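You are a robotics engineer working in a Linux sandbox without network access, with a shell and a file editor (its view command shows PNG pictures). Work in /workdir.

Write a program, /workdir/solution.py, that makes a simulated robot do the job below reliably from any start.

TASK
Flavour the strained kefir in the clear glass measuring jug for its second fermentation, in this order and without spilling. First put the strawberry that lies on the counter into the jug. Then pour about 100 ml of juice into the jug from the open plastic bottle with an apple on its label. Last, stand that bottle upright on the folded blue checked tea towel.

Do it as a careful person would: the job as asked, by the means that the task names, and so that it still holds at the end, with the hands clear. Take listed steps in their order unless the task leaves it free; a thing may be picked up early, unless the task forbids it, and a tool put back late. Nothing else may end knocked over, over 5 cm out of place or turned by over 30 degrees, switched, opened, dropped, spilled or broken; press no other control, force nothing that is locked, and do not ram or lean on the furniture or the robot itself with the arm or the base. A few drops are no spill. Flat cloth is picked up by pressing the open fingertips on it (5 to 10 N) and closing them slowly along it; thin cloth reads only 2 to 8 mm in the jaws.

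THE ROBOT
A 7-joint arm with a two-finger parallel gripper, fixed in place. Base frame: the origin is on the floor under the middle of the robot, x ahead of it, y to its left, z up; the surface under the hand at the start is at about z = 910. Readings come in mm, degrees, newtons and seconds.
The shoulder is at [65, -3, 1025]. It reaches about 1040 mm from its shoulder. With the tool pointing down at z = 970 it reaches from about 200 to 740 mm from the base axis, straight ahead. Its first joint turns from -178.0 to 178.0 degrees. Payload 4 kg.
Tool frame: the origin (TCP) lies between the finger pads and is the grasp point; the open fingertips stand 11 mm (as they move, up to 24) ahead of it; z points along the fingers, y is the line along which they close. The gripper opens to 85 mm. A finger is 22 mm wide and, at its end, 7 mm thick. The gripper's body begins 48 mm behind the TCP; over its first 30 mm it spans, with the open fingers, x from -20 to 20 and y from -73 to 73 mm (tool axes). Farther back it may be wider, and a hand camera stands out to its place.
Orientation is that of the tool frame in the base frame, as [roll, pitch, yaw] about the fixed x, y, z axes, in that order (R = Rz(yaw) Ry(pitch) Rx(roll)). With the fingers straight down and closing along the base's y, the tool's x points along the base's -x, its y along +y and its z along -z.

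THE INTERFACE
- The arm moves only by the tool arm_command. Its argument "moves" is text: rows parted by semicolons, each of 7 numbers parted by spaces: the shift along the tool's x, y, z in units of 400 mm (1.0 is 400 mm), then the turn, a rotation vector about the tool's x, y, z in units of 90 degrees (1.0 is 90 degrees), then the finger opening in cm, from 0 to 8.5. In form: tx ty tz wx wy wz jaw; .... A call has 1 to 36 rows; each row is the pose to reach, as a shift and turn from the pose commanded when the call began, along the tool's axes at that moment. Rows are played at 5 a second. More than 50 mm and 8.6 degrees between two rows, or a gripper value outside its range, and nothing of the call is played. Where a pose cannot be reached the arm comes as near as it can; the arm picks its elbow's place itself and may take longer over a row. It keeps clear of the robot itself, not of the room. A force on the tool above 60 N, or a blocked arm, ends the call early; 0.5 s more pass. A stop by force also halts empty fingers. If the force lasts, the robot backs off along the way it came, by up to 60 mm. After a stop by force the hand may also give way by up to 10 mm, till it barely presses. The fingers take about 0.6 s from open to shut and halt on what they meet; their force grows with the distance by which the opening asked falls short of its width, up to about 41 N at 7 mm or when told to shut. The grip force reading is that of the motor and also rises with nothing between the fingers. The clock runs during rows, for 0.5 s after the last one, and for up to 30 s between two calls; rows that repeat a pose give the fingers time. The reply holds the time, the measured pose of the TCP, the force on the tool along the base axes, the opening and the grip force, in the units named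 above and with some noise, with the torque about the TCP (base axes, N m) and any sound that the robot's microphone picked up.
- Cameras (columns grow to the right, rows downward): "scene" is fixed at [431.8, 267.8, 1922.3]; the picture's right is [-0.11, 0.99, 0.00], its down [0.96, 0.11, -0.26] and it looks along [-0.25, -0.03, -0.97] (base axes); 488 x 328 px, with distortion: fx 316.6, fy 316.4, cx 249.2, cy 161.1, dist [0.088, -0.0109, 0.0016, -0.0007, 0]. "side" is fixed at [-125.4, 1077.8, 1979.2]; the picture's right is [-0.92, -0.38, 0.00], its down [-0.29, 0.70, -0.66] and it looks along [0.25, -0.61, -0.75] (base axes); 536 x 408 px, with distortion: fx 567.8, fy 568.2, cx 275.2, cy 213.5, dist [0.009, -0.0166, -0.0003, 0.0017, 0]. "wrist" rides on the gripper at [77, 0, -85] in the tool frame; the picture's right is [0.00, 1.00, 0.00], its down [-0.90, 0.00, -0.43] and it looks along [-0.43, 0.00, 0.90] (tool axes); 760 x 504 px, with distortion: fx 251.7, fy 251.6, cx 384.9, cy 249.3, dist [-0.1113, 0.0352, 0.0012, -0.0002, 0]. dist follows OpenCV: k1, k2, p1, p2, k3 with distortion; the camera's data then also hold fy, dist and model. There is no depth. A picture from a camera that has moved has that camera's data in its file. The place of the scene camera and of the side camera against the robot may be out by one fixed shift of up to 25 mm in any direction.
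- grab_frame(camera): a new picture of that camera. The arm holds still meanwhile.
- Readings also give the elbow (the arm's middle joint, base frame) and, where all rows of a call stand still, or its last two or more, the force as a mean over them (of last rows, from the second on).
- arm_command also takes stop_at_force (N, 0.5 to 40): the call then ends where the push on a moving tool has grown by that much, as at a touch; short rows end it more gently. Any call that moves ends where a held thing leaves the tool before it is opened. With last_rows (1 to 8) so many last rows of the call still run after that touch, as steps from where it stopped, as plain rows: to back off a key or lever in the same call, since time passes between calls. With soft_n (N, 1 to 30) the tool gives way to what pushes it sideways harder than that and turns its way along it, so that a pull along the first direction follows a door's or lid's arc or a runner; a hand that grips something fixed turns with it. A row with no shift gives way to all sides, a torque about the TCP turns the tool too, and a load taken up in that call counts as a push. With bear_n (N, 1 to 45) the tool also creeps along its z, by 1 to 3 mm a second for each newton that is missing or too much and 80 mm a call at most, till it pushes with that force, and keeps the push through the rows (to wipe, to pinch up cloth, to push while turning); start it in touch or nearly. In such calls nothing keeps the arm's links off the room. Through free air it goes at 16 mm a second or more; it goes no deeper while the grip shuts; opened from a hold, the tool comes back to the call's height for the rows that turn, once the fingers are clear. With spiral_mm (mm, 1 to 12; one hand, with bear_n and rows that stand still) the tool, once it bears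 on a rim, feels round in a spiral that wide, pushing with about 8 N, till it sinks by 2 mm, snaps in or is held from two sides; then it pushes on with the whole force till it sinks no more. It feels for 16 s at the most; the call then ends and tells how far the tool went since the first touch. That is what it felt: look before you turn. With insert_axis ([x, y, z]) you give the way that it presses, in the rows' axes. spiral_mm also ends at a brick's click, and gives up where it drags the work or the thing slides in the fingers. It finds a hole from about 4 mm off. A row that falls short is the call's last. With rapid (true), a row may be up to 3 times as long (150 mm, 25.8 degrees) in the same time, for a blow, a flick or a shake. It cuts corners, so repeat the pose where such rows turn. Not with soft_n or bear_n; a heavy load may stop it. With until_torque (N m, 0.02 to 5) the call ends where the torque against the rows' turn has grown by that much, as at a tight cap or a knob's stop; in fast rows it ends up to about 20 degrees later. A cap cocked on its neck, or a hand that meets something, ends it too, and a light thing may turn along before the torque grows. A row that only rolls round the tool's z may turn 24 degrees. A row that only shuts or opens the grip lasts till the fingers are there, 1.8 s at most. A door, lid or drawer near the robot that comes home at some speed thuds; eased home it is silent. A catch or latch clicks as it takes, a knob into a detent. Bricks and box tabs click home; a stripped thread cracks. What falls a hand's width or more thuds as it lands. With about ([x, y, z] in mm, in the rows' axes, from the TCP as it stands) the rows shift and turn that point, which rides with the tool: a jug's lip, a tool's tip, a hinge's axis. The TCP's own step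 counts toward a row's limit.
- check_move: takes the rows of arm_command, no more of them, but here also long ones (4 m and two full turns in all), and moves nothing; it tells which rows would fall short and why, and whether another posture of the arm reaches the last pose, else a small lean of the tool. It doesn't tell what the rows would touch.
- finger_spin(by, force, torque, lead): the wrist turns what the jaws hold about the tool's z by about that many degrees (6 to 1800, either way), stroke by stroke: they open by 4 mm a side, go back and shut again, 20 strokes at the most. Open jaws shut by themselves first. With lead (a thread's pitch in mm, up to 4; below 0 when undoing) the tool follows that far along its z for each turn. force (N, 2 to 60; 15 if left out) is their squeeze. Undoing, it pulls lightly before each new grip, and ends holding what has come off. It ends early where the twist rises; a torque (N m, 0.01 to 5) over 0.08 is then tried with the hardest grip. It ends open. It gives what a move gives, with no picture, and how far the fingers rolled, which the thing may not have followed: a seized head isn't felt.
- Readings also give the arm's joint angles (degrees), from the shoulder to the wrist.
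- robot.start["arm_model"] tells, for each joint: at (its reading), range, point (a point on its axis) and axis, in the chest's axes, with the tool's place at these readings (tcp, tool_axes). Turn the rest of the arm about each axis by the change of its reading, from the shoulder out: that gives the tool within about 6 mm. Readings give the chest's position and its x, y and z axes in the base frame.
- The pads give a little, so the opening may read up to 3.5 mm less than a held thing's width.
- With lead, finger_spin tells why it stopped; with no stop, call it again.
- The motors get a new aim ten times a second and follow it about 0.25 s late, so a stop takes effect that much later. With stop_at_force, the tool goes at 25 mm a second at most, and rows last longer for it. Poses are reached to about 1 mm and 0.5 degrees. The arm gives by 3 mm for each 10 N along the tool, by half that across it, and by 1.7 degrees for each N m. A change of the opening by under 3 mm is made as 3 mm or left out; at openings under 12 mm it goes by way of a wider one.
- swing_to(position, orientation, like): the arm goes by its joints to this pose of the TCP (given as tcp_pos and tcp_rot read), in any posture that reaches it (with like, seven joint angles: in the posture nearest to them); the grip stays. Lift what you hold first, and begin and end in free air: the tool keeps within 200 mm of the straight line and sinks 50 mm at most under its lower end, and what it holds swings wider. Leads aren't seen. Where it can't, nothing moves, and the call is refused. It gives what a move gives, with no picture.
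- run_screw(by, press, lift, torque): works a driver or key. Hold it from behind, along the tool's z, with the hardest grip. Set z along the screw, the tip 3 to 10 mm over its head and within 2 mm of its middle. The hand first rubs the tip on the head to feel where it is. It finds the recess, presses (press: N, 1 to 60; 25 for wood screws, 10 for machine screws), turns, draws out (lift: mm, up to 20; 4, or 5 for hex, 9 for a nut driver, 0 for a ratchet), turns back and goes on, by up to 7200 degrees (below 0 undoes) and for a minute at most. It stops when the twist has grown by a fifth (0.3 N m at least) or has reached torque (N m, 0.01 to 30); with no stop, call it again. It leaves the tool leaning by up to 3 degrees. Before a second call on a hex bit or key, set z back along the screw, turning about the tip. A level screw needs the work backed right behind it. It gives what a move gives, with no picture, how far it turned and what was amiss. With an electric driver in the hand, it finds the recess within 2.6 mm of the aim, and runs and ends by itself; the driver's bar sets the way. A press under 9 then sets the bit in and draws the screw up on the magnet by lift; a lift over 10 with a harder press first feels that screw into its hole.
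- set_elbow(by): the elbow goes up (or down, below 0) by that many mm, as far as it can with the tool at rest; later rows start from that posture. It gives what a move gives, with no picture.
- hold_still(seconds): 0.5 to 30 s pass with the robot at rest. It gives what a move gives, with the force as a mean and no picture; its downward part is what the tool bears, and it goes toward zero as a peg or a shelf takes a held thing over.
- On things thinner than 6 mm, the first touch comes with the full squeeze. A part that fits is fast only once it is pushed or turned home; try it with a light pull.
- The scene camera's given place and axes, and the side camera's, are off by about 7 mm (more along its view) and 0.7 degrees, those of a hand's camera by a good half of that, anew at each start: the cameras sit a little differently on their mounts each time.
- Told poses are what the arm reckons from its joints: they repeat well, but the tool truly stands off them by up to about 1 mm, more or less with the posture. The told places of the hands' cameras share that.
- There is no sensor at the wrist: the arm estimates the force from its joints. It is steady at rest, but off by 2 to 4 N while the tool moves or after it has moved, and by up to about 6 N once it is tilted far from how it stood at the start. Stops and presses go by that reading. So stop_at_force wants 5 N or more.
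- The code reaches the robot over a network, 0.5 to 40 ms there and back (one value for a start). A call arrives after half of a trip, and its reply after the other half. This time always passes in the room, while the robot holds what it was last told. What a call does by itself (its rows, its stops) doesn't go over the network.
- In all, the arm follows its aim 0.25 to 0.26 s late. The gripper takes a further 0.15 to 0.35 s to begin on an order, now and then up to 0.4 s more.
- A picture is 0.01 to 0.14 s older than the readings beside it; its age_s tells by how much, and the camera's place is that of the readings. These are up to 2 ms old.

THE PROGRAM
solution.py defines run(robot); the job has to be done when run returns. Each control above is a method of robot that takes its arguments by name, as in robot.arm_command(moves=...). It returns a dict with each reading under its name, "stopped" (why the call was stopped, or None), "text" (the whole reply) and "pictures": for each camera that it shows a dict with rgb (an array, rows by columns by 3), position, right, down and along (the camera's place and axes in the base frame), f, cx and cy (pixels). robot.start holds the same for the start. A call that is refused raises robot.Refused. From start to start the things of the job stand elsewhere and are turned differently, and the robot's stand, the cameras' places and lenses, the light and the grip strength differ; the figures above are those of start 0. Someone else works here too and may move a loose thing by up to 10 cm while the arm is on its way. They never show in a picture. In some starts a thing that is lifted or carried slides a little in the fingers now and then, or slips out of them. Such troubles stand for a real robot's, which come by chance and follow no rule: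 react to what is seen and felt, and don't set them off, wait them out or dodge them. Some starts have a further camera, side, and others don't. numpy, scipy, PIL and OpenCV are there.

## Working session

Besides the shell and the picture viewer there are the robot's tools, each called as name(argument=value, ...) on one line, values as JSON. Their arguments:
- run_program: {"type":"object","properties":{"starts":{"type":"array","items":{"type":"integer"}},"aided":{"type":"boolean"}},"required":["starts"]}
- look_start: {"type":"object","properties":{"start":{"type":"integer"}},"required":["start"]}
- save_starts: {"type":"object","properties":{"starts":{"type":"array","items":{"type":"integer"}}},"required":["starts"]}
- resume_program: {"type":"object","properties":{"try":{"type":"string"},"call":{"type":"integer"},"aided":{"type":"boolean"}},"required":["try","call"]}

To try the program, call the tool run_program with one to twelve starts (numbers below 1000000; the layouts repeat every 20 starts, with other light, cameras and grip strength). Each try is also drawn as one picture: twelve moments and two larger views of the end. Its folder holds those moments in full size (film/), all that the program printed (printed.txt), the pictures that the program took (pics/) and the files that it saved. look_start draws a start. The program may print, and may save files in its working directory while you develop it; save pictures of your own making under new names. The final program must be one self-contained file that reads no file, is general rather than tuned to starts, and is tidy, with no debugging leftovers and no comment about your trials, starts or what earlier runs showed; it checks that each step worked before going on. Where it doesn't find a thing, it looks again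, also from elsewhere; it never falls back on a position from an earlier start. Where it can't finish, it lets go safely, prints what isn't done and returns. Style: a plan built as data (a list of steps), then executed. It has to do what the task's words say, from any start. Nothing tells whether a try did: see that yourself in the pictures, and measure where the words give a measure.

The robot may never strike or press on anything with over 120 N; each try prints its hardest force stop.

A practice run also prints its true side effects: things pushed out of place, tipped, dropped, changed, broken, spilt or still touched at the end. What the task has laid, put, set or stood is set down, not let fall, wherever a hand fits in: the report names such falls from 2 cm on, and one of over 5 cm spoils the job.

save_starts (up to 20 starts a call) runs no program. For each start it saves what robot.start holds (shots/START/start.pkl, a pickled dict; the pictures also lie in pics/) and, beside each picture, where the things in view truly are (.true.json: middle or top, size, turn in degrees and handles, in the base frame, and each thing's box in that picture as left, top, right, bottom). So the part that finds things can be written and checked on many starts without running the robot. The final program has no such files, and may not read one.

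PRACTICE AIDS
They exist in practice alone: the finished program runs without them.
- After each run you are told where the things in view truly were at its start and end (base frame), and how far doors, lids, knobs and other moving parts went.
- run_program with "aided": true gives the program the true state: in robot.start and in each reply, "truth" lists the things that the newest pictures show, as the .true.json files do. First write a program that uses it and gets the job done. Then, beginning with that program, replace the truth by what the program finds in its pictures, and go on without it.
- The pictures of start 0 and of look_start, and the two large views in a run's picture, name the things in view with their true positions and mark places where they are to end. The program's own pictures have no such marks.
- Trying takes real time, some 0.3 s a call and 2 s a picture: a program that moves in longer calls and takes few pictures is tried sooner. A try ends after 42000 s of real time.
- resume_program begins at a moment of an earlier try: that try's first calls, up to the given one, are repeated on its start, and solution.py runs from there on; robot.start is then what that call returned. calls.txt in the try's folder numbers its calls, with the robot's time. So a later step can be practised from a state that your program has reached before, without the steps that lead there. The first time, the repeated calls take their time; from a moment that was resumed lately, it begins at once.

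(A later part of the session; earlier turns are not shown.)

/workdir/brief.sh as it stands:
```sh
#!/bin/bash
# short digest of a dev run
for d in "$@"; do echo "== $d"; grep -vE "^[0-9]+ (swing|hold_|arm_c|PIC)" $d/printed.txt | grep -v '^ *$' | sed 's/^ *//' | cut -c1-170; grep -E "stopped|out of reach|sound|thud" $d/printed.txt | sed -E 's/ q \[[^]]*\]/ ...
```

```bash
cd /workdir; ./brief.sh runs/014_start1 runs/014_start16 runs/014_start8
```

```text
== runs/014_start1
REFUSED swing_to ['travel', 'survey', '_run_code'] it found no way there; nothing moved
RIG [-3.7, 2.4, -5.8] [-0.1, -0.0, 0.1] 909.9 [0.16130427 0.36269182]
SEE bottle [602.1, -56.7, 909.9] 11 err [-1.9, 0.3] 3
SEE jug [405.7, 243.2, 909.9] None err [-2.7, -0.2] None
SEE towel [199.3, 534.6, 909.9] 84 err [-2.7, -5.4] -1
SEE strawberry [599.2, 177.8, 909.9] None err [-0.8, 0.8] None
SEE bottle NONE
SEE jug [409.8, 239.0, 909.9] None err [1.4, -4.5] None
SEE strawberry [600.9, 176.3, 909.9] None err [0.9, -0.7] None
SEE strawberry [601.4, 176.8, 909.9] 18 err [1.4, -0.2] 1
SEE strawberry [601.4, 176.8, 909.9] 21 err [1.4, -0.2] 4
SEE jug [407.6, 242.3, 909.9] None err [-0.8, -1.1] None
SEE jug [407.1, 241.4, 909.9] None err [-1.3, -2.1] None
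TRUTH strawberry [404.0, 231.0, 943.0] -> [401.0, 229.0, 946.0] 65.0 45
SEE strawberry [391.5, 223.4, 909.9] None err [-9.5, -5.6] None
SEE bottle [603.8, -57.8, 909.9] 9 err [-0.2, -0.8] 1
SEE bottle [600.6, -56.2, 909.9] 9 err [-3.4, 0.8] 1
SEE bottle [600.6, -56.9, 909.9] 9 err [-3.4, 0.1] 1
SEE bottle [601.0, -56.4, 909.9] -36 err [-3.0, 0.6] -44
HOLD [-74.5, 0.1, 49.0] score 0.00 level 123.0 err [1.8, 0.4, 0.6] tilt 0 0
HOLD [-74.5, 0.1, 49.0] score 0.00 level None err [1.8, 0.4, 0.2] tilt 0 0
HOLD [-74.5, 0.1, 49.0] score 0.00 level None err [0.2, -0.5, -2.6] tilt 46 46
SEE jug [405.8, 242.0, 909.9] None err [-2.6, -1.4] None
HOLD [-74.5, 0.1, 49.0] score 0.00 level None err [0.7, 0.4, -3.4] tilt 72 73
TRUTH strawberry [401.0, 229.0, 947.0] -> [421.0, 216.0, 948.0] 42.0 48
TRUTH strawberry [421.0, 216.0, 951.0] -> [421.0, 216.0, 954.0] 38.0 42
GAUGE 100.78473923439157 (np.float64(72.4), 93.4)
HOLD [-74.5, 0.1, 49.0] score 0.01 level None err [0.9, -0.1, -2.5] tilt 0 1
HOLD [-74.5, 0.1, 49.0] score 0.01 level 98.4 err [0.9, -0.1, -2.5] tilt 0 1
HOLD [-74.5, 0.1, 49.0] score -0.00 level None err [-0.2, -0.5, -3.1] tilt 46 45
SEE towel [200.0, 538.9, 909.9] 87 err [-2.0, -1.1] 2
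HOLD [-74.5, 0.1, 49.0] score 0.01 level None err [0.8, -0.4, -3.6] tilt 0 1
HOLD [-74.5, 0.1, 49.0] score 0.01 level 99.2 err [0.8, -0.4, -3.6] tilt 0 1
HOLD [-74.5, 0.1, 49.0] score 0.00 level None err [-0.2, 0.1, -3.3] tilt 0 1
SEE bottle [198.9, 540.0, 926.9] 115 err [-0.1, -1.0] -88
SEE towel [199.8, 538.1, 909.9] 84 err [-1.2, -0.9] -1
Done: the strawberry and about 112 ml of juice are in the jug, and the bottle stands on the towel.
CPU 10.544365765
105 arm_c set_down/stand_bottle/_run_code t 154.1 [204.7, 529.0, 1018.5] F [0.0, 0.8, -4.4] w 68.5 21.4 stopped in row 12: the force on the tool changed by as much as was asked; the commanded pose now lies on the row's line, as fa
== runs/014_start16
REFUSED swing_to ['travel', 'survey', '_run_code'] it found no way there; nothing moved
REFUSED swing_to ['travel', 'survey', '_run_code'] it found no way there; nothing moved
RIG [4.2, -0.2, -0.2] [-0.2, 0.0, 0.2] 910.0 [0.17026952 0.34080496]
SEE bottle [561.2, 125.5, 910.0] 22 err [0.2, 0.5] 84
SEE jug [504.3, 287.1, 910.0] None err [-3.2, 0.2] None
SEE towel [232.7, 360.4, 910.0] 57 err [0.7, 1.4] 89
SEE strawberry [313.7, 249.4, 910.0] None err [-2.3, 1.4] None
SEE bottle NONE
SEE jug [502.7, 284.2, 910.0] None err [-4.8, -2.7] None
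SEE strawberry [313.4, 247.4, 910.0] -146 err [-2.6, -0.6] 1
SEE strawberry [313.7, 247.7, 910.0] None err [-2.3, -0.3] None
SEE strawberry [313.4, 247.1, 910.0] None err [-2.6, -0.9] None
SEE jug [507.1, 287.6, 910.0] None err [-0.3, 0.7] None
SEE jug [506.0, 286.4, 910.0] None err [-1.5, -0.5] None
SEE strawberry [491.4, 287.2, 910.0] None err [-5.6, -6.8] None
SEE jug [507.5, 285.5, 910.0] None err [0.0, -1.4] None
SEE bottle [560.8, 125.1, 910.0] 30 err [-0.2, 0.1] 92
SEE bottle [559.9, 124.4, 910.0] 30 err [-1.1, -0.6] 92
SEE bottle [559.9, 124.8, 910.0] 30 err [-1.1, -0.2] 92
SEE bottle [559.5, 124.0, 910.0] 30 err [-1.5, -1.0] 92
HOLD [-74.5, -0.3, 48.8] score 0.00 level 183.8 err [1.8, 0.2, 0.5] tilt 0 0
HOLD [-74.5, -0.3, 48.8] score 0.00 level None err [1.6, 1.0, -0.5] tilt 0 0
HOLD [-74.5, -0.3, 48.8] score 0.00 level None err [2.1, 0.8, 0.1] tilt 31 31
SEE jug [507.4, 283.5, 910.0] None err [-0.1, -3.4] None
HOLD [-74.5, -0.3, 48.8] score 0.01 level None err [2.1, 0.3, 0.3] tilt 47 47
TRUTH glass bottle [969.0, 332.0, 1023.0] -> [1075.0, 290.0, 1023.0] -25.0 0
TRUTH glass bottle [1075.0, 290.0, 1023.0] -> [969.0, 332.0, 1023.0] -55.0 0
TRUTH glass bottle [969.0, 332.0, 1023.0] -> [1075.0, 290.0, 1023.0] -25.0 0
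TRUTH glass bottle [1075.0, 290.0, 1023.0] -> [969.0, 332.0, 1023.0] -55.0 0
TRUTH glass bottle [969.0, 332.0, 1023.0] -> [1075.0, 290.0, 1023.0] -25.0 0
TRUTH glass bottle [1075.0, 290.0, 1023.0] -> [969.0, 332.0, 1023.0] -55.0 0
TRUTH glass bottle [969.0, 332.0, 1023.0] -> [1075.0, 290.0, 1023.0] -25.0 0
TRUTH glass bottle [1075.0, 290.0, 1023.0] -> [969.0, 332.0, 1023.0] -55.0 0
TRUTH glass bottle [969.0, 332.0, 1023.0] -> [1075.0, 290.0, 1023.0] -25.0 0
TRUTH glass bottle [1075.0, 290.0, 1023.0] -> [969.0, 332.0, 1023.0] -55.0 0
TRUTH glass bottle [969.0, 332.0, 1023.0] -> [1075.0, 290.0, 1023.0] -25.0 0
TRUTH glass bottle [1075.0, 290.0, 1023.0] -> [969.0, 332.0, 1023.0] -55.0 0
TRUTH glass bottle [969.0, 332.0, 1023.0] -> [1075.0, 290.0, 1023.0] -25.0 0
TRUTH glass bottle [1075.0, 290.0, 1023.0] -> [969.0, 332.0, 1023.0] -55.0 0
TRUTH glass bottle [969.0, 332.0, 1023.0] -> [1075.0, 290.0, 1023.0] -25.0 0
TRUTH glass bottle [1075.0, 290.0, 1023.0] -> [969.0, 332.0, 1023.0] -55.0 0
TRUTH glass bottle [969.0, 332.0, 1023.0] -> [1075.0, 290.0, 1023.0] -25.0 0
TRUTH glass bottle [1075.0, 290.0, 1023.0] -> [969.0, 332.0, 1023.0] -55.0 0
TRUTH glass bottle [969.0, 332.0, 1023.0] -> [1075.0, 290.0, 1023.0] -25.0 0
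TRUTH glass bottle [1075.0, 290.0, 1023.0] -> [969.0, 332.0, 1023.0] -55.0 0
TRUTH glass bottle [969.0, 332.0, 1023.0] -> [1075.0, 290.0, 1023.0] -25.0 0
TRUTH glass bottle [1075.0, 290.0, 1023.0] -> [969.0, 332.0, 1023.0] -55.0 0
TRUTH glass bottle [969.0, 332.0, 1023.0] -> [1075.0, 290.0, 1023.0] -25.0 0
GAUGE 51.76163454697974 (np.float64(47.425), 68.425)
TRUTH glass bottle [1075.0, 290.0, 1023.0] -> [969.0, 332.0, 1023.0] -55.0 0
HOLD [-74.5, -0.3, 48.8] score 0.00 level None err [2.0, 0.5, -0.3] tilt 0 0
HOLD [-74.5, -0.3, 48.8] score 0.00 level 159.1 err [2.0, 0.5, -0.3] tilt 0 0
HOLD [-74.5, -0.3, 48.8] score 0.00 level None err [2.0, 0.7, -0.4] tilt 45 45
SEE towel [232.6, 359.8, 910.0] 57 err [0.6, 0.8] 89
HOLD [-74.5, -0.3, 48.8] score 0.00 level None err [1.8, 0.6, -0.0] tilt 0 0
HOLD [-74.5, -0.3, 48.8] score 0.00 level 146.5 err [1.8, 0.6, -0.0] tilt 0 0
HOLD [-74.5, -0.3, 48.8] score 0.00 level None err [2.5, 0.3, 0.4] tilt 0 0
SEE bottle NONE
SEE towel [233.1, 360.4, 910.0] 57 err [1.1, 1.4] 89
SEE jug [489.4, 283.2, 910.0] None err [-18.1, -3.7] None
SEE bottle [230.3, 361.1, 927.0] 95 err [-0.7, 0.1] 67
Done: the strawberry and about 123 ml of juice are in the jug, and the bottle stands on the towel.
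CPU 10.008088974
123 arm_c set_down/stand_bottle/_run_code t 172.6 [238.0, 349.2, 1014.9] F [-2.8, -1.0, -5.1] w 67.7 22.2 stopped in row 13: the force on the tool changed by as much as was asked; the commanded pose now lies on the row's line, as 
== runs/014_start8
RIG [-3.4, 4.6, -5.0] [-0.1, 0.4, -0.1] 909.9 [0.14375861 0.32980946]
SEE bottle [446.4, -429.7, 909.9] 17 err [-1.6, 0.3] 94
SEE jug [511.4, -156.7, 909.9] None err [-2.7, 0.5] None
SEE towel [402.8, 310.1, 909.9] 51 err [-1.2, -3.9] 179
SEE strawberry [540.2, -448.5, 909.9] 55 err [-1.8, 2.5] -12
SEE bottle [446.4, -430.1, 909.9] 17 err [-1.6, -0.1] 94
SEE jug NONE
SEE strawberry [542.3, -447.1, 909.9] 64 err [0.3, 3.9] -3
TRUTH glass bottle [920.0, -500.0, 1023.0] -> [965.0, -605.0, 1023.0] -70.0 0
TRUTH glass bottle [965.0, -605.0, 1023.0] -> [920.0, -500.0, 1023.0] -100.0 0
TRUTH glass bottle [920.0, -500.0, 1023.0] -> [965.0, -605.0, 1023.0] -70.0 0
TRUTH glass bottle [965.0, -605.0, 1023.0] -> [920.0, -500.0, 1023.0] -100.0 0
TRUTH glass bottle [920.0, -500.0, 1023.0] -> [965.0, -605.0, 1023.0] -70.0 0
SEE strawberry [542.1, -448.4, 909.9] 66 err [0.1, 2.6] -1
TRUTH glass bottle [965.0, -605.0, 1023.0] -> [920.0, -500.0, 1023.0] -100.0 0
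TRUTH glass bottle [920.0, -500.0, 1023.0] -> [965.0, -605.0, 1023.0] -70.0 0
TRUTH glass bottle [965.0, -605.0, 1023.0] -> [920.0, -500.0, 1023.0] -100.0 0
TRUTH glass bottle [920.0, -500.0, 1023.0] -> [965.0, -605.0, 1023.0] -70.0 0
SEE strawberry [541.8, -448.1, 909.9] 69 err [-0.2, 2.9] 2
TRUTH glass bottle [965.0, -605.0, 1023.0] -> [920.0, -500.0, 1023.0] -100.0 0
SEE jug [512.5, -157.0, 909.9] None err [-1.6, 0.2] None
SEE jug [512.5, -157.0, 909.9] None err [-1.5, 0.2] None
TRUTH strawberry [506.0, -148.0, 945.0] -> [501.0, -148.0, 946.0] 151.0 45
SEE strawberry [494.7, -140.9, 909.9] None err [-6.3, 7.1] None
SEE jug NONE
SEE bottle [445.7, -430.3, 909.9] 13 err [-2.3, -0.3] 90
SEE bottle [445.3, -431.0, 909.9] 13 err [-2.7, -1.0] 90
SEE bottle [444.7, -432.8, 909.9] 13 err [-3.3, -2.8] 90
SEE bottle [445.6, -432.8, 909.9] 13 err [-2.4, -2.8] 90
HOLD [-87.4, -0.2, 17.3] score 0.00 level 112.2 err [3.5, -0.1, 0.6] tilt 0 0
HOLD [-87.4, -0.2, 17.3] score 0.04 level None err [3.2, -0.2, 0.2] tilt 0 0
HOLD [-87.4, -0.2, 17.3] score -0.01 level None err [3.4, -0.4, 0.2] tilt 46 46
SEE jug [512.6, -159.1, 909.9] None err [-1.4, -1.9] None
HOLD [-87.4, -0.2, 17.3] score 0.01 level None err [2.8, -0.4, 0.0] tilt 75 75
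TRUTH strawberry [502.0, -147.0, 947.0] -> [499.0, -146.0, 946.0] 148.0 47
TRUTH strawberry [499.0, -145.0, 946.0] -> [493.0, -147.0, 949.0] 128.0 45
TRUTH strawberry [492.0, -146.0, 953.0] -> [492.0, -146.0, 957.0] 124.0 44
GAUGE 97.4525601819179 (np.float64(74.55), 95.55)
HOLD [-87.4, -0.2, 17.3] score 0.04 level None err [2.7, 0.0, -0.4] tilt 0 0
HOLD [-87.4, -0.2, 17.3] score 0.04 level 88.9 err [2.7, 0.0, -0.4] tilt 0 0
TRUTH white jar lid [950.0, -380.0, 918.0] -> [940.0, 310.0, 1073.0] -82.0 0
HOLD [-87.4, -0.2, 17.3] score 0.12 level None err [1.9, -0.2, -2.2] tilt 46 46
SEE towel [406.7, 310.1, 909.9] 51 err [2.7, -3.9] 179
HOLD [-87.4, -0.2, 17.3] score 0.01 level None err [2.3, 0.5, -2.2] tilt 0 0
HOLD [-87.4, -0.2, 17.3] score 0.01 level 88.4 err [2.3, 0.5, -2.2] tilt 0 0
HOLD [-87.4, -0.2, 17.3] score 0.00 level None err [1.3, -0.4, -8.5] tilt 0 1
SEE bottle [407.0, 311.8, 926.9] 97 err [-0.0, -2.2] 93
SEE towel [405.4, 310.6, 909.9] 51 err [1.4, -3.4] 179
Done: the strawberry and about 107 ml of juice are in the jug, and the bottle stands on the towel.
CPU 9.963595417999999
98 arm_c set_down/stand_bottle/_run_code t 143.6 [406.9, 308.8, 1023.8] F [-1.6, -4.4, -2.6] w 66.5 36.2 stopped in row 9: the force on the tool changed by as much as was asked; the commanded pose now lies on the row's line, as fa
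```

```bash
cd /workdir && ./brief.sh runs/014_start9
```

```text
== runs/014_start9
RIG [-2.4, 5.5, 2.6] [-0.0, -0.1, 0.1] 910.0 [0.18878712 0.39981273]
SEE bottle [644.1, 189.8, 910.0] -43 err [-1.9, 0.8] -92
SEE jug [526.4, 316.1, 910.0] None err [-4.1, -1.8] None
SEE towel [325.9, 415.8, 910.0] 15 err [-2.1, -3.2] -93
SEE strawberry [711.6, 133.8, 910.0] -134 err [-4.4, -0.2] 7
SEE bottle [644.8, 188.0, 910.0] -43 err [-1.2, -1.0] -92
SEE jug [532.7, 313.9, 910.0] None err [2.2, -3.9] None
SEE strawberry [712.7, 133.3, 910.0] -139 err [-3.3, -0.7] 2
SEE strawberry [713.6, 133.0, 910.0] -142 err [-2.4, -1.0] -1
SEE strawberry [713.5, 132.8, 910.0] -137 err [-2.5, -1.2] 4
Trying to pick up the strawberry: the strawberry has slipped out of the fingers.
SEE bottle [645.9, 198.2, 910.0] -41 err [-0.1, 9.2] -90
SEE jug [532.5, 311.7, 910.0] None err [2.0, -6.1] None
SEE strawberry [712.5, 131.5, 910.0] -127 err [-2.5, -2.5] 2
SEE strawberry [713.6, 131.8, 910.0] -126 err [-1.4, -2.2] 3
SEE strawberry [713.3, 131.6, 910.0] -126 err [-1.7, -2.4] 3
Trying to pick up the strawberry: the strawberry has slipped out of the fingers.
TRUTH strawberry [708.0, 106.0, 1014.0] -> [691.0, 39.0, 920.0] 70.0 121
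SEE bottle [643.7, 199.8, 910.0] -41 err [-2.3, 10.8] -90
SEE jug [532.7, 312.6, 910.0] None err [2.1, -5.2] None
SEE strawberry [690.7, 38.8, 910.0] 75 err [0.7, 0.8] 2
SEE strawberry [691.3, 39.8, 910.0] 81 err [1.3, 1.8] 8
SEE strawberry [691.7, 40.4, 910.0] 81 err [1.7, 2.4] 8
Trying to pick up the strawberry: the strawberry has slipped out of the fingers.
SEE bottle [644.7, 201.7, 910.0] -41 err [-1.3, 12.7] -90
SEE strawberry [691.2, 38.3, 910.0] 74 err [0.2, 0.3] 1
SEE strawberry [691.5, 39.6, 910.0] 80 err [0.5, 1.6] 7
SEE strawberry [692.2, 39.8, 910.0] 81 err [1.2, 1.8] 8
Trying to pick up the strawberry: the strawberry has slipped out of the fingers.
SEE bottle [644.6, 201.6, 910.0] -41 err [-1.4, 12.6] -90
SEE strawberry [690.9, 38.3, 910.0] 71 err [-0.1, 0.3] -2
SEE strawberry [691.6, 39.2, 910.0] 80 err [0.6, 1.2] 7
SEE strawberry [691.9, 39.6, 910.0] 81 err [0.9, 1.6] 8
Trying to pick up the strawberry: the strawberry has slipped out of the fingers.
SEE bottle [644.4, 201.6, 910.0] -41 err [-1.6, 12.6] -90
SEE strawberry [690.8, 37.9, 910.0] 75 err [-0.2, -0.1] 1
SEE strawberry [691.8, 38.8, 910.0] 80 err [0.8, 0.8] 6
SEE strawberry [692.1, 39.1, 910.0] 80 err [1.1, 1.1] 6
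Trying to pick up the strawberry: the strawberry has slipped out of the fingers.
SEE bottle [644.6, 201.6, 910.0] -41 err [-1.4, 12.6] -90
SEE strawberry [690.7, 37.7, 910.0] 75 err [-0.3, 0.7] 1
SEE strawberry [691.7, 38.6, 910.0] 79 err [0.7, 1.6] 5
SEE strawberry [691.8, 39.1, 910.0] 79 err [0.8, 2.1] 5
SEE jug [529.8, 318.4, 910.0] None err [-0.8, 0.5] None
SEE jug [530.1, 318.1, 910.0] None err [-0.4, 0.3] None
SEE strawberry [527.5, 301.5, 910.0] None err [-1.5, -6.5] None
SEE jug NONE
SEE bottle [644.6, 187.6, 910.0] 11 err [-1.4, -1.4] -38
SEE bottle [645.7, 188.9, 910.0] 11 err [-0.3, -0.1] -38
SEE bottle [645.7, 189.2, 910.0] 11 err [-0.3, 0.2] -38
SEE bottle [645.4, 191.2, 910.0] 11 err [-0.6, 2.2] -38
HOLD [-87.1, 0.1, 17.0] score 0.00 level 165.5 err [-2.0, 0.6, -0.5] tilt 0 0
HOLD [-87.1, 0.1, 17.0] score 0.04 level None err [-2.0, 0.8, 0.1] tilt 0 0
HOLD [-87.1, 0.1, 17.0] score 0.02 level None err [-2.2, 0.1, -0.1] tilt 41 41
SEE jug [530.8, 317.1, 910.0] None err [0.3, -0.7] None
HOLD [-87.1, 0.1, 17.0] score 0.00 level None err [-2.1, 0.2, 1.0] tilt 58 58
TRUTH strawberry [529.0, 308.0, 940.0] -> [535.0, 297.0, 939.0] 64.0 171
TRUTH strawberry [535.0, 297.0, 939.0] -> [536.0, 289.0, 942.0] 48.0 170
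GAUGE 50.829962880602004 (np.float64(58.01000000000002), 79.01000000000002)
HOLD [-87.1, 0.1, 17.0] score 0.01 level None err [-2.3, 0.1, 0.2] tilt 0 0
HOLD [-87.1, 0.1, 17.0] score 0.01 level 118.4 err [-2.3, 0.1, 0.2] tilt 0 0
HOLD [-87.1, 0.1, 17.0] score 0.07 level None err [-1.6, -0.4, -0.3] tilt 46 46
SEE towel [327.2, 417.2, 910.0] 15 err [-0.8, -1.8] -93
HOLD [-87.1, 0.1, 17.0] score 0.01 level None err [-2.0, -0.0, 0.3] tilt 0 0
HOLD [-87.1, 0.1, 17.0] score 0.01 level 118.1 err [-2.0, -0.0, 0.3] tilt 0 0
HOLD [-87.1, 0.1, 17.0] score 0.01 level None err [-1.7, -0.2, 0.5] tilt 0 0
SEE bottle [327.5, 415.2, 927.0] 112 err [0.5, 0.2] 51
SEE towel [326.6, 419.4, 910.0] 18 err [-1.4, 0.4] -90
Done: the strawberry and about 236 ml of juice are in the jug, and the bottle stands on the towel.
CPU 16.492282659
26 arm_c leave/pick_berry/_run_code t 41.9 [711.2, 105.2, 962.5] F [0.4, 3.1, -0.2] w 32.7 0.0 stopped in row 3: the held thing left the tool; the commanded pose is now the measured one
61 arm_c leave/pick_berry/_run_code t 84.0 [687.2, 41.4, 957.2] F [0.1, -0.7, -0.5] w 30.3 0.1 stopped in row 2: the held thing left the tool; the commanded pose is now the measured one
83 arm_c leave/pick_berry/_run_code t 114.0 [687.3, 41.4, 959.4] F [0.4, 1.2, -0.3] w 26.7 0.1 stopped in row 2: the held thing left the tool; the commanded pose is now the measured one
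106 arm_c leave/pick_berry/_run_code t 144.1 [688.4, 41.2, 952.7] F [0.3, 1.8, -0.1] w 26.1 0.1 stopped in row 2: the held thing left the tool; the commanded pose is now the measured one
130 arm_c leave/pick_berry/_run_code t 176.2 [687.8, 40.5, 960.0] F [0.9, 0.9, 1.4] w 24.3 0.1 stopped in row 2: the held thing left the tool; the commanded pose is now the measured one
249 arm_c set_down/stand_bottle/_run_code t 333.3 [327.6, 415.5, 1015.3] F [0.2, 0.5, -5.0] w 72.3 31.7 stopped in row 13: the force on the tool changed by as much as was asked; the commanded pose now lies on the row's line, as fa
```

View /workdir/runs/014_start9/film.png

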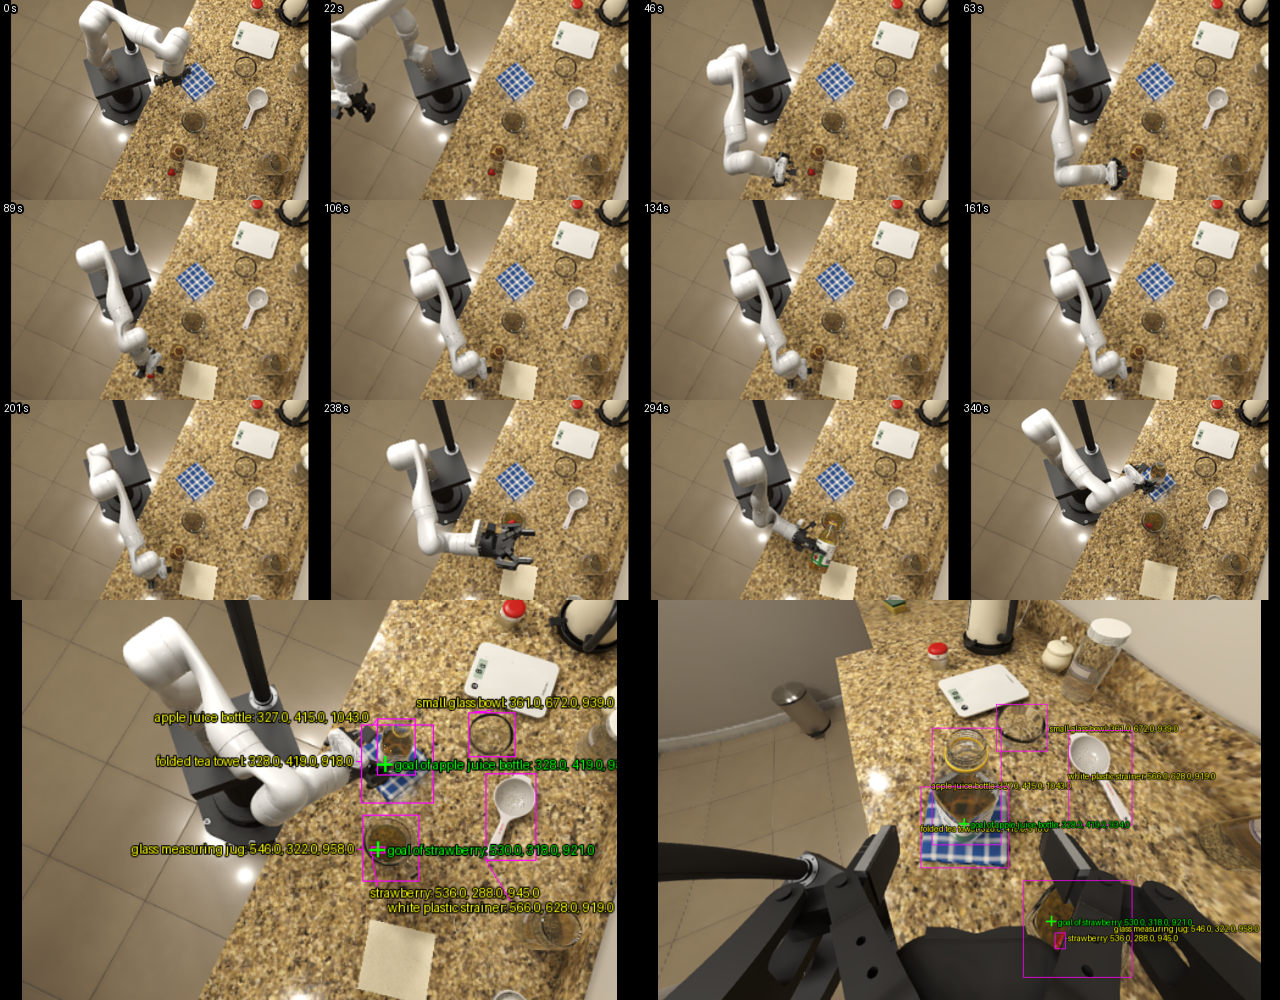

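```bash
cd /workdir && grep -vE "^ *$|swing|SEE|PIC" runs/014_start9/printed.txt | sed -E 's/ q \[[^]]*\]//; s/_run_code//' | cut -c1-150 | sed -n 1,135p
```

```text
   RIG [-2.4, 5.5, 2.6] [-0.0, -0.1, 0.1] 910.0 [0.18878712 0.39981273]
11 arm_c set_jaw/pick_berry/ t 21.7 [353.2, -246.4, 1291.6] F [1.54, 0.65, 0.84] w 56.1 0.0
16 arm_c approach/pick_berry/ t 29.8 [710.0, 96.7, 1024.8] F [-0.3, 2.2, 0.0] w 56.1 0.1
18 arm_c approach/pick_berry/ t 31.3 [710.9, 96.7, 974.6] F [-0.2, 2.3, -0.3] w 56.1 0.0
20 arm_c approach/pick_berry/ t 32.9 [712.5, 126.0, 934.3] F [-1.0, 1.4, 1.3] w 56.1 0.0
21 arm_c set_jaw/pick_berry/ t 34.2 [712.6, 125.8, 934.8] F [-0.67, 1.39, 1.51] w 39.3 0.2
22 arm_c set_jaw/pick_berry/ t 36.0 [712.5, 125.6, 935.0] F [0.28, 0.79, 1.22] w 37.2 0.0
23 arm_c set_jaw/pick_berry/ t 37.6 [712.7, 125.0, 935.2] F [0.26, 0.69, 1.88] w 36.0 0.2
24 arm_c set_jaw/pick_berry/ t 39.4 [713.1, 125.2, 935.3] F [-0.29, 2.17, 2.41] w 35.1 0.8
25 arm_c set_jaw/pick_berry/ t 40.8 [713.2, 125.0, 935.4] F [0.53, 2.27, 2.07] w 33.9 2.5
26 arm_c leave/pick_berry/ t 41.9 [711.2, 105.2, 962.5] F [0.4, 3.1, -0.2] w 32.7 0.0 stopped in row 3: the held thing left the tool; the commanded po
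Trying to pick up the strawberry: the strawberry has slipped out of the fingers.
27 arm_c set_jaw/recover/ t 43.0 [711.2, 105.2, 962.6] F [0.47, 3.13, -0.16] w 40.8 0.1
28 arm_c set_jaw/pick_berry/ t 44.1 [711.2, 105.2, 962.6] F [0.47, 3.14, -0.15] w 56.1 0.1
32 arm_c approach/pick_berry/ t 49.1 [701.4, 96.6, 1025.5] F [-0.27, 3.13, 1.21] w 56.1 0.1
34 arm_c approach/pick_berry/ t 50.7 [702.2, 97.1, 974.7] F [0.1, 2.6, 0.3] w 56.1 0.0
36 arm_c approach/pick_berry/ t 52.3 [711.1, 125.1, 934.8] F [-0.1, 2.6, 0.1] w 56.1 0.1
37 arm_c set_jaw/pick_berry/ t 53.6 [711.1, 125.0, 934.8] F [-0.08, 2.58, 0.05] w 38.7 0.1
38 arm_c set_jaw/pick_berry/ t 54.9 [711.0, 125.0, 934.9] F [-0.08, 2.63, 0.08] w 37.5 0.1
39 arm_c set_jaw/pick_berry/ t 56.4 [711.0, 125.0, 935.0] F [-0.15, 2.66, 0.14] w 35.7 0.1
40 arm_c set_jaw/pick_berry/ t 57.9 [711.1, 124.7, 935.2] F [-0.2, 2.69, 0.95] w 33.3 0.4
41 arm_c set_jaw/pick_berry/ t 59.8 [711.0, 124.3, 935.5] F [-0.12, 2.7, 1.04] w 32.4 2.1
42 arm_c set_jaw/pick_berry/ t 61.3 [711.3, 124.8, 935.6] F [-1.02, 2.69, 2.18] w 31.2 5.2
43 arm_c leave/pick_berry/ t 63.4 [701.9, 96.7, 1025.0] F [0.2, 2.4, 0.4] w 31.2 5.7
Trying to pick up the strawberry: the strawberry has slipped out of the fingers.
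   TRUTH strawberry [708.0, 106.0, 1014.0] -> [691.0, 39.0, 920.0] 70.0 121
44 arm_c set_jaw/recover/ t 64.3 [701.9, 96.7, 1025.2] F [0.29, 2.71, -0.22] w 39.3 0.0
45 arm_c set_jaw/pick_berry/ t 65.4 [701.9, 96.7, 1025.2] F [0.29, 2.72, -0.19] w 56.4 0.1
49 arm_c approach/pick_berry/ t 71.9 [682.8, 41.0, 1036.0] F [0.4, 0.2, -1.8] w 56.4 0.1
51 arm_c approach/pick_berry/ t 73.5 [682.4, 42.3, 986.9] F [0.1, 0.7, 0.2] w 56.4 0.1
53 arm_c approach/pick_berry/ t 75.0 [690.2, 40.6, 937.4] F [0.8, 1.4, 0.4] w 56.4 0.0
54 arm_c set_jaw/pick_berry/ t 76.3 [690.2, 40.6, 937.0] F [0.89, 1.25, 0.4] w 39.3 0.1
55 arm_c set_jaw/pick_berry/ t 77.3 [690.2, 40.6, 937.0] F [0.92, 1.26, 0.41] w 39.3 0.1
56 arm_c set_jaw/pick_berry/ t 78.7 [690.2, 40.6, 937.0] F [0.92, 1.26, 0.4] w 36.3 0.1
57 arm_c set_jaw/pick_berry/ t 79.6 [690.2, 40.6, 937.0] F [0.93, 1.26, 0.4] w 36.3 0.0
58 arm_c set_jaw/pick_berry/ t 81.0 [690.2, 40.6, 937.0] F [0.92, 1.27, 0.42] w 33.3 0.1
59 arm_c set_jaw/pick_berry/ t 81.9 [690.2, 40.6, 937.0] F [0.91, 1.27, 0.42] w 33.3 0.1
60 arm_c set_jaw/pick_berry/ t 83.3 [690.3, 40.6, 937.5] F [0.94, 1.27, 0.59] w 26.4 17.2
61 arm_c leave/pick_berry/ t 84.0 [687.2, 41.4, 957.2] F [0.1, -0.7, -0.5] w 30.3 0.1 stopped in row 2: the held thing left the tool; the commanded po
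Trying to pick up the strawberry: the strawberry has slipped out of the fingers.
62 arm_c set_jaw/recover/ t 85.1 [687.1, 41.2, 957.2] F [-0.05, -0.12, -0.35] w 38.4 0.1
63 arm_c set_jaw/pick_berry/ t 86.2 [687.1, 41.2, 957.2] F [-0.01, 0.05, -0.17] w 56.4 0.0
69 arm_c approach/pick_berry/ t 97.4 [683.0, 40.7, 1036.3] F [-0.02, 1.86, 1.08] w 56.4 0.0
71 arm_c approach/pick_berry/ t 99.0 [683.0, 42.0, 986.1] F [0.2, 1.5, 0.3] w 56.4 0.0
73 arm_c approach/pick_berry/ t 100.6 [689.9, 40.1, 936.6] F [-0.5, 2.1, -0.3] w 56.4 0.0
74 arm_c set_jaw/pick_berry/ t 101.9 [690.0, 40.1, 936.5] F [-0.45, 2.11, -0.39] w 39.6 0.0
75 arm_c set_jaw/pick_berry/ t 103.3 [689.9, 40.1, 936.5] F [-0.44, 2.11, -0.37] w 36.3 0.0
76 arm_c set_jaw/pick_berry/ t 104.7 [690.0, 40.1, 936.5] F [-0.43, 2.11, -0.36] w 36.3 0.0
77 arm_c set_jaw/pick_berry/ t 106.1 [690.0, 40.1, 936.5] F [-0.43, 2.09, -0.37] w 33.6 0.2
78 arm_c set_jaw/pick_berry/ t 107.5 [690.0, 40.1, 936.5] F [-0.44, 2.08, -0.38] w 33.6 0.0
79 arm_c set_jaw/pick_berry/ t 108.9 [689.9, 40.1, 936.5] F [-0.45, 2.07, -0.38] w 30.3 0.1
80 arm_c set_jaw/pick_berry/ t 110.3 [690.0, 40.1, 936.5] F [-0.43, 2.08, -0.37] w 30.3 0.0
81 arm_c set_jaw/pick_berry/ t 111.7 [690.0, 40.1, 936.6] F [-0.41, 2.1, -0.33] w 28.5 1.2
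82 arm_c set_jaw/pick_berry/ t 113.1 [690.0, 40.1, 936.8] F [-0.44, 2.07, -0.29] w 25.2 22.9
83 arm_c leave/pick_berry/ t 114.0 [687.3, 41.4, 959.4] F [0.4, 1.2, -0.3] w 26.7 0.1 stopped in row 2: the held thing left the tool; the commanded po
Trying to pick up the strawberry: the strawberry has slipped out of the fingers.
84 arm_c set_jaw/recover/ t 115.1 [687.4, 41.5, 959.5] F [0.79, 1.45, -0.08] w 34.8 0.2
85 arm_c set_jaw/pick_berry/ t 116.2 [687.4, 41.5, 959.5] F [0.79, 1.47, -0.06] w 55.5 0.1
91 arm_c approach/pick_berry/ t 127.2 [682.7, 41.1, 1036.5] F [0.62, 0.78, -0.89] w 55.5 0.0
93 arm_c approach/pick_berry/ t 128.8 [683.4, 42.3, 986.2] F [0.5, 2.1, 0.3] w 55.5 0.1
95 arm_c approach/pick_berry/ t 130.4 [690.0, 40.0, 936.4] F [-0.1, 1.9, 0.0] w 55.5 0.0
96 arm_c set_jaw/pick_berry/ t 131.6 [689.9, 39.9, 937.4] F [-0.6, 1.49, 0.73] w 38.7 0.1
97 arm_c set_jaw/pick_berry/ t 133.1 [690.1, 39.9, 937.2] F [-0.78, 1.58, 0.68] w 37.5 0.1
98 arm_c set_jaw/pick_berry/ t 134.5 [690.1, 39.9, 937.2] F [-0.74, 1.55, 0.03] w 36.3 0.0
99 arm_c set_jaw/pick_berry/ t 135.9 [690.1, 39.9, 937.2] F [-0.76, 1.56, 0.02] w 33.6 0.0
100 arm_c set_jaw/pick_berry/ t 137.3 [690.1, 39.9, 937.2] F [-0.76, 1.55, 0.03] w 33.3 0.1
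101 arm_c set_jaw/pick_berry/ t 138.7 [690.1, 39.9, 937.2] F [-0.74, 1.56, 0.02] w 31.5 0.0
102 arm_c set_jaw/pick_berry/ t 139.6 [690.1, 39.9, 937.2] F [-0.75, 1.56, 0.02] w 31.5 0.0
103 arm_c set_jaw/pick_berry/ t 141.0 [690.1, 39.9, 937.2] F [-0.75, 1.57, 0.01] w 28.8 0.0
104 arm_c set_jaw/pick_berry/ t 141.9 [690.1, 39.9, 937.2] F [-0.76, 1.56, 0.0] w 28.8 0.1
105 arm_c set_jaw/pick_berry/ t 143.3 [690.1, 39.9, 937.4] F [-0.75, 1.56, 0.08] w 23.7 21.4
106 arm_c leave/pick_berry/ t 144.1 [688.4, 41.2, 952.7] F [0.3, 1.8, -0.1] w 26.1 0.1 stopped in row 2: the held thing left the tool; the commanded p
Trying to pick up the strawberry: the strawberry has slipped out of the fingers.
107 arm_c set_jaw/recover/ t 145.4 [688.4, 41.2, 952.7] F [0.11, 1.81, 0.04] w 33.9 0.0
108 arm_c set_jaw/pick_berry/ t 146.5 [688.4, 41.2, 952.7] F [0.11, 1.8, 0.04] w 56.1 0.1
114 arm_c approach/pick_berry/ t 157.5 [681.8, 40.6, 1036.2] F [-1.1, 1.6, 0.5] w 56.1 0.0
116 arm_c approach/pick_berry/ t 159.1 [683.2, 41.2, 986.4] F [-0.9, 0.2, 0.4] w 56.1 0.1
118 arm_c approach/pick_berry/ t 160.7 [690.4, 39.6, 936.7] F [-0.6, 2.3, 0.7] w 56.1 0.1
119 arm_c set_jaw/pick_berry/ t 162.0 [690.4, 39.6, 936.6] F [-0.51, 1.77, 1.09] w 38.7 0.0
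120 arm_c set_jaw/pick_berry/ t 163.4 [690.4, 39.6, 936.6] F [-0.5, 1.79, 1.1] w 38.1 0.0
121 arm_c set_jaw/pick_berry/ t 164.8 [690.4, 39.6, 936.6] F [-0.5, 1.81, 1.1] w 35.1 0.1
122 arm_c set_jaw/pick_berry/ t 166.2 [690.4, 39.6, 936.6] F [-0.5, 1.81, 1.1] w 35.1 0.0
123 arm_c set_jaw/pick_berry/ t 167.6 [690.4, 39.6, 936.6] F [-0.5, 1.8, 1.1] w 32.1 0.1
124 arm_c set_jaw/pick_berry/ t 169.0 [690.4, 39.6, 936.6] F [-0.51, 1.8, 1.11] w 32.1 0.0
125 arm_c set_jaw/pick_berry/ t 170.4 [690.4, 39.6, 936.6] F [-0.52, 1.79, 1.12] w 29.1 0.2
126 arm_c set_jaw/pick_berry/ t 171.8 [690.4, 39.6, 936.6] F [-0.52, 1.79, 1.12] w 28.5 0.1
127 arm_c set_jaw/pick_berry/ t 173.2 [690.4, 39.6, 936.6] F [-0.52, 1.77, 1.12] w 27.3 0.1
128 arm_c set_jaw/pick_berry/ t 174.1 [690.4, 39.6, 936.6] F [-0.53, 1.77, 1.13] w 27.3 0.1
129 arm_c set_jaw/pick_berry/ t 175.5 [690.4, 39.6, 936.8] F [-0.51, 1.77, 1.21] w 21.9 22.7
130 arm_c leave/pick_berry/ t 176.2 [687.8, 40.5, 960.0] F [0.9, 0.9, 1.4] w 24.3 0.1 stopped in row 2: the held thing left the tool; the commanded po
Trying to pick up the strawberry: the strawberry has slipped out of the fingers.
131 arm_c set_jaw/recover/ t 177.2 [687.7, 40.5, 960.3] F [0.08, 1.44, 1.14] w 32.4 0.1
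132 arm_c set_jaw/pick_berry/ t 178.3 [687.7, 40.5, 960.3] F [-0.03, 1.72, 1.27] w 56.4 0.1
138 arm_c approach/pick_berry/ t 189.5 [682.7, 39.9, 1036.3] F [0.9, 0.9, -0.9] w 56.4 0.0
140 arm_c approach/pick_berry/ t 191.1 [683.1, 40.8, 985.6] F [0.6, 1.6, -0.4] w 56.4 0.2
142 arm_c approach/pick_berry/ t 192.7 [690.4, 39.6, 936.7] F [0.6, 1.1, 0.6] w 56.4 0.0
143 arm_c set_jaw/pick_berry/ t 194.0 [690.2, 39.4, 937.0] F [-0.32, 1.63, 0.27] w 39.3 0.0
144 arm_c set_jaw/pick_berry/ t 195.4 [690.2, 39.4, 937.0] F [-0.65, 1.81, 0.22] w 36.3 0.0
145 arm_c set_jaw/pick_berry/ t 196.8 [690.2, 39.4, 937.0] F [-0.65, 1.82, 0.22] w 36.3 0.1
146 arm_c set_jaw/pick_berry/ t 197.7 [690.2, 39.4, 937.0] F [-0.64, 1.83, 0.23] w 36.3 0.2
147 arm_c set_jaw/pick_berry/ t 199.1 [690.2, 39.4, 937.0] F [-0.63, 1.83, 0.23] w 33.6 0.0
148 arm_c set_jaw/pick_berry/ t 200.0 [690.2, 39.4, 937.0] F [-0.63, 1.83, 0.22] w 33.6 0.0
149 arm_c set_jaw/pick_berry/ t 201.4 [690.1, 39.4, 937.0] F [-0.63, 1.82, 0.22] w 30.3 0.2
150 arm_c set_jaw/pick_berry/ t 202.8 [690.2, 39.4, 937.0] F [-0.63, 1.81, 0.22] w 27.6 0.2
151 arm_c set_jaw/pick_berry/ t 204.2 [690.2, 39.4, 937.0] F [-0.63, 1.82, 0.24] w 27.6 0.0
152 arm_c set_jaw/pick_berry/ t 205.7 [690.1, 39.4, 937.0] F [-0.64, 1.82, 0.22] w 24.3 0.0
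153 arm_c set_jaw/pick_berry/ t 207.1 [690.1, 39.4, 937.0] F [-0.64, 1.82, 0.22] w 24.3 0.0
154 arm_c set_jaw/pick_berry/ t 208.4 [690.2, 39.4, 937.1] F [-0.65, 1.83, 0.3] w 23.1 3.6
155 arm_c leave/pick_berry/ t 210.6 [683.3, 41.5, 1036.8] F [0.0, 1.0, -1.0] w 23.1 3.7
159 arm_c approach/put_berry/ t 216.7 [532.5, 312.2, 1094.0] F [-0.73, -0.03, -0.5] w 23.1 3.8
161 arm_c approach/put_berry/ t 218.3 [529.1, 318.3, 1039.3] F [0.6, 0.2, 0.1] w 23.1 3.4
163 arm_c approach/put_berry/ t 220.1 [529.9, 317.9, 978.6] F [-0.1, 0.0, -0.6] w 23.1 3.6
164 arm_c set_jaw/put_berry/ t 221.2 [529.7, 317.8, 979.1] F [0.42, 0.34, -0.12] w 29.7 0.0
165 arm_c leave/put_berry/ t 223.3 [529.8, 318.5, 1093.4] F [-0.8, 1.2, -0.2] w 29.7 0.1
167 arm_c set_jaw/take_bottle/ t 224.9 [529.7, 318.4, 1094.0] F [0.24, 1.59, -0.04] w 84.9 0.1
176 arm_c approach/take_bottle/ t 242.8 [650.5, 157.3, 1153.0] F [-0.2, 0.86, 0.27] w 84.9 0.0
178 arm_c approach/take_bottle/ t 243.8 [651.2, 158.6, 1132.9] F [0.2, 0.9, 0.1] w 84.9 0.1
180 arm_c approach/take_bottle/ t 245.8 [648.4, 173.3, 1065.2] F [0.4, 0.9, -0.3] w 84.9 0.0
182 arm_c approach/take_bottle/ t 247.7 [645.3, 190.1, 997.7] F [0.1, 2.6, -0.7] w 84.9 0.1
183 arm_c set_jaw/take_bottle/ t 249.2 [645.6, 189.2, 998.8] F [0.06, 2.42, 0.86] w 72.3 31.9
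   HOLD [-87.1, 0.1, 17.0] score 0.00 level 165.5 err [-2.0, 0.6, -0.5] tilt 0 0
185 arm_c take_bottle//_run_module_as_main t 250.9 [645.6, 190.5, 1008.3] F [0.2, 2.6, -5.9] w 72.3 31.5
186 arm_c take_bottle//_run_module_as_main t 253.8 [645.8, 189.2, 1124.2] F [0.5, 1.8, -6.8] w 72.3 31.2
   HOLD [-87.1, 0.1, 17.0] score 0.04 level None err [-2.0, 0.8, 0.1] tilt 0 0
188 arm_c carry_to/peek/pour t 259.2 [570.8, 182.2, 1123.3] F [1.3, 2.8, -7.3] w 72.3 31.5
   HOLD [-87.1, 0.1, 17.0] score 0.02 level None err [-2.2, 0.1, -0.1] tilt 41 41
190 arm_c pour//_run_module_as_main t 262.9 [638.6, 221.2, 1057.9] F [1.2, 1.7, -7.3] w 72.9 31.9
   HOLD [-87.1, 0.1, 17.0] score 0.00 level None err [-2.1, 0.2, 1.0] tilt 58 58
192 arm_c meter/pour t 264.4 [640.3, 219.4, 1056.8] F [0.9, 1.6, -7.9] w 72.9 32.0
193 hold_ wait/meter/pour t 265.4 [640.3, 219.4, 1056.7] F [0.93, 1.63, -7.96] w 72.9 32.1
194 hold_ wait/meter/pour t 266.4 [640.3, 219.4, 1056.7] F [0.94, 1.65, -7.96] w 72.9 31.5
195 hold_ wait/meter/pour t 267.5 [640.3, 219.4, 1056.7] F [0.94, 1.66, -7.97] w 72.9 32.5
196 arm_c meter/pour t 268.3 [642.0, 218.7, 1058.0] F [1.0, 1.5, -7.4] w 72.9 32.0
197 hold_ wait/meter/pour t 269.3 [642.2, 218.5, 1057.2] F [1.0, 1.5, -7.26] w 72.9 31.8
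198 hold_ wait/meter/pour t 270.3 [642.1, 218.4, 1057.2] F [0.99, 1.54, -7.16] w 72.9 31.9
```

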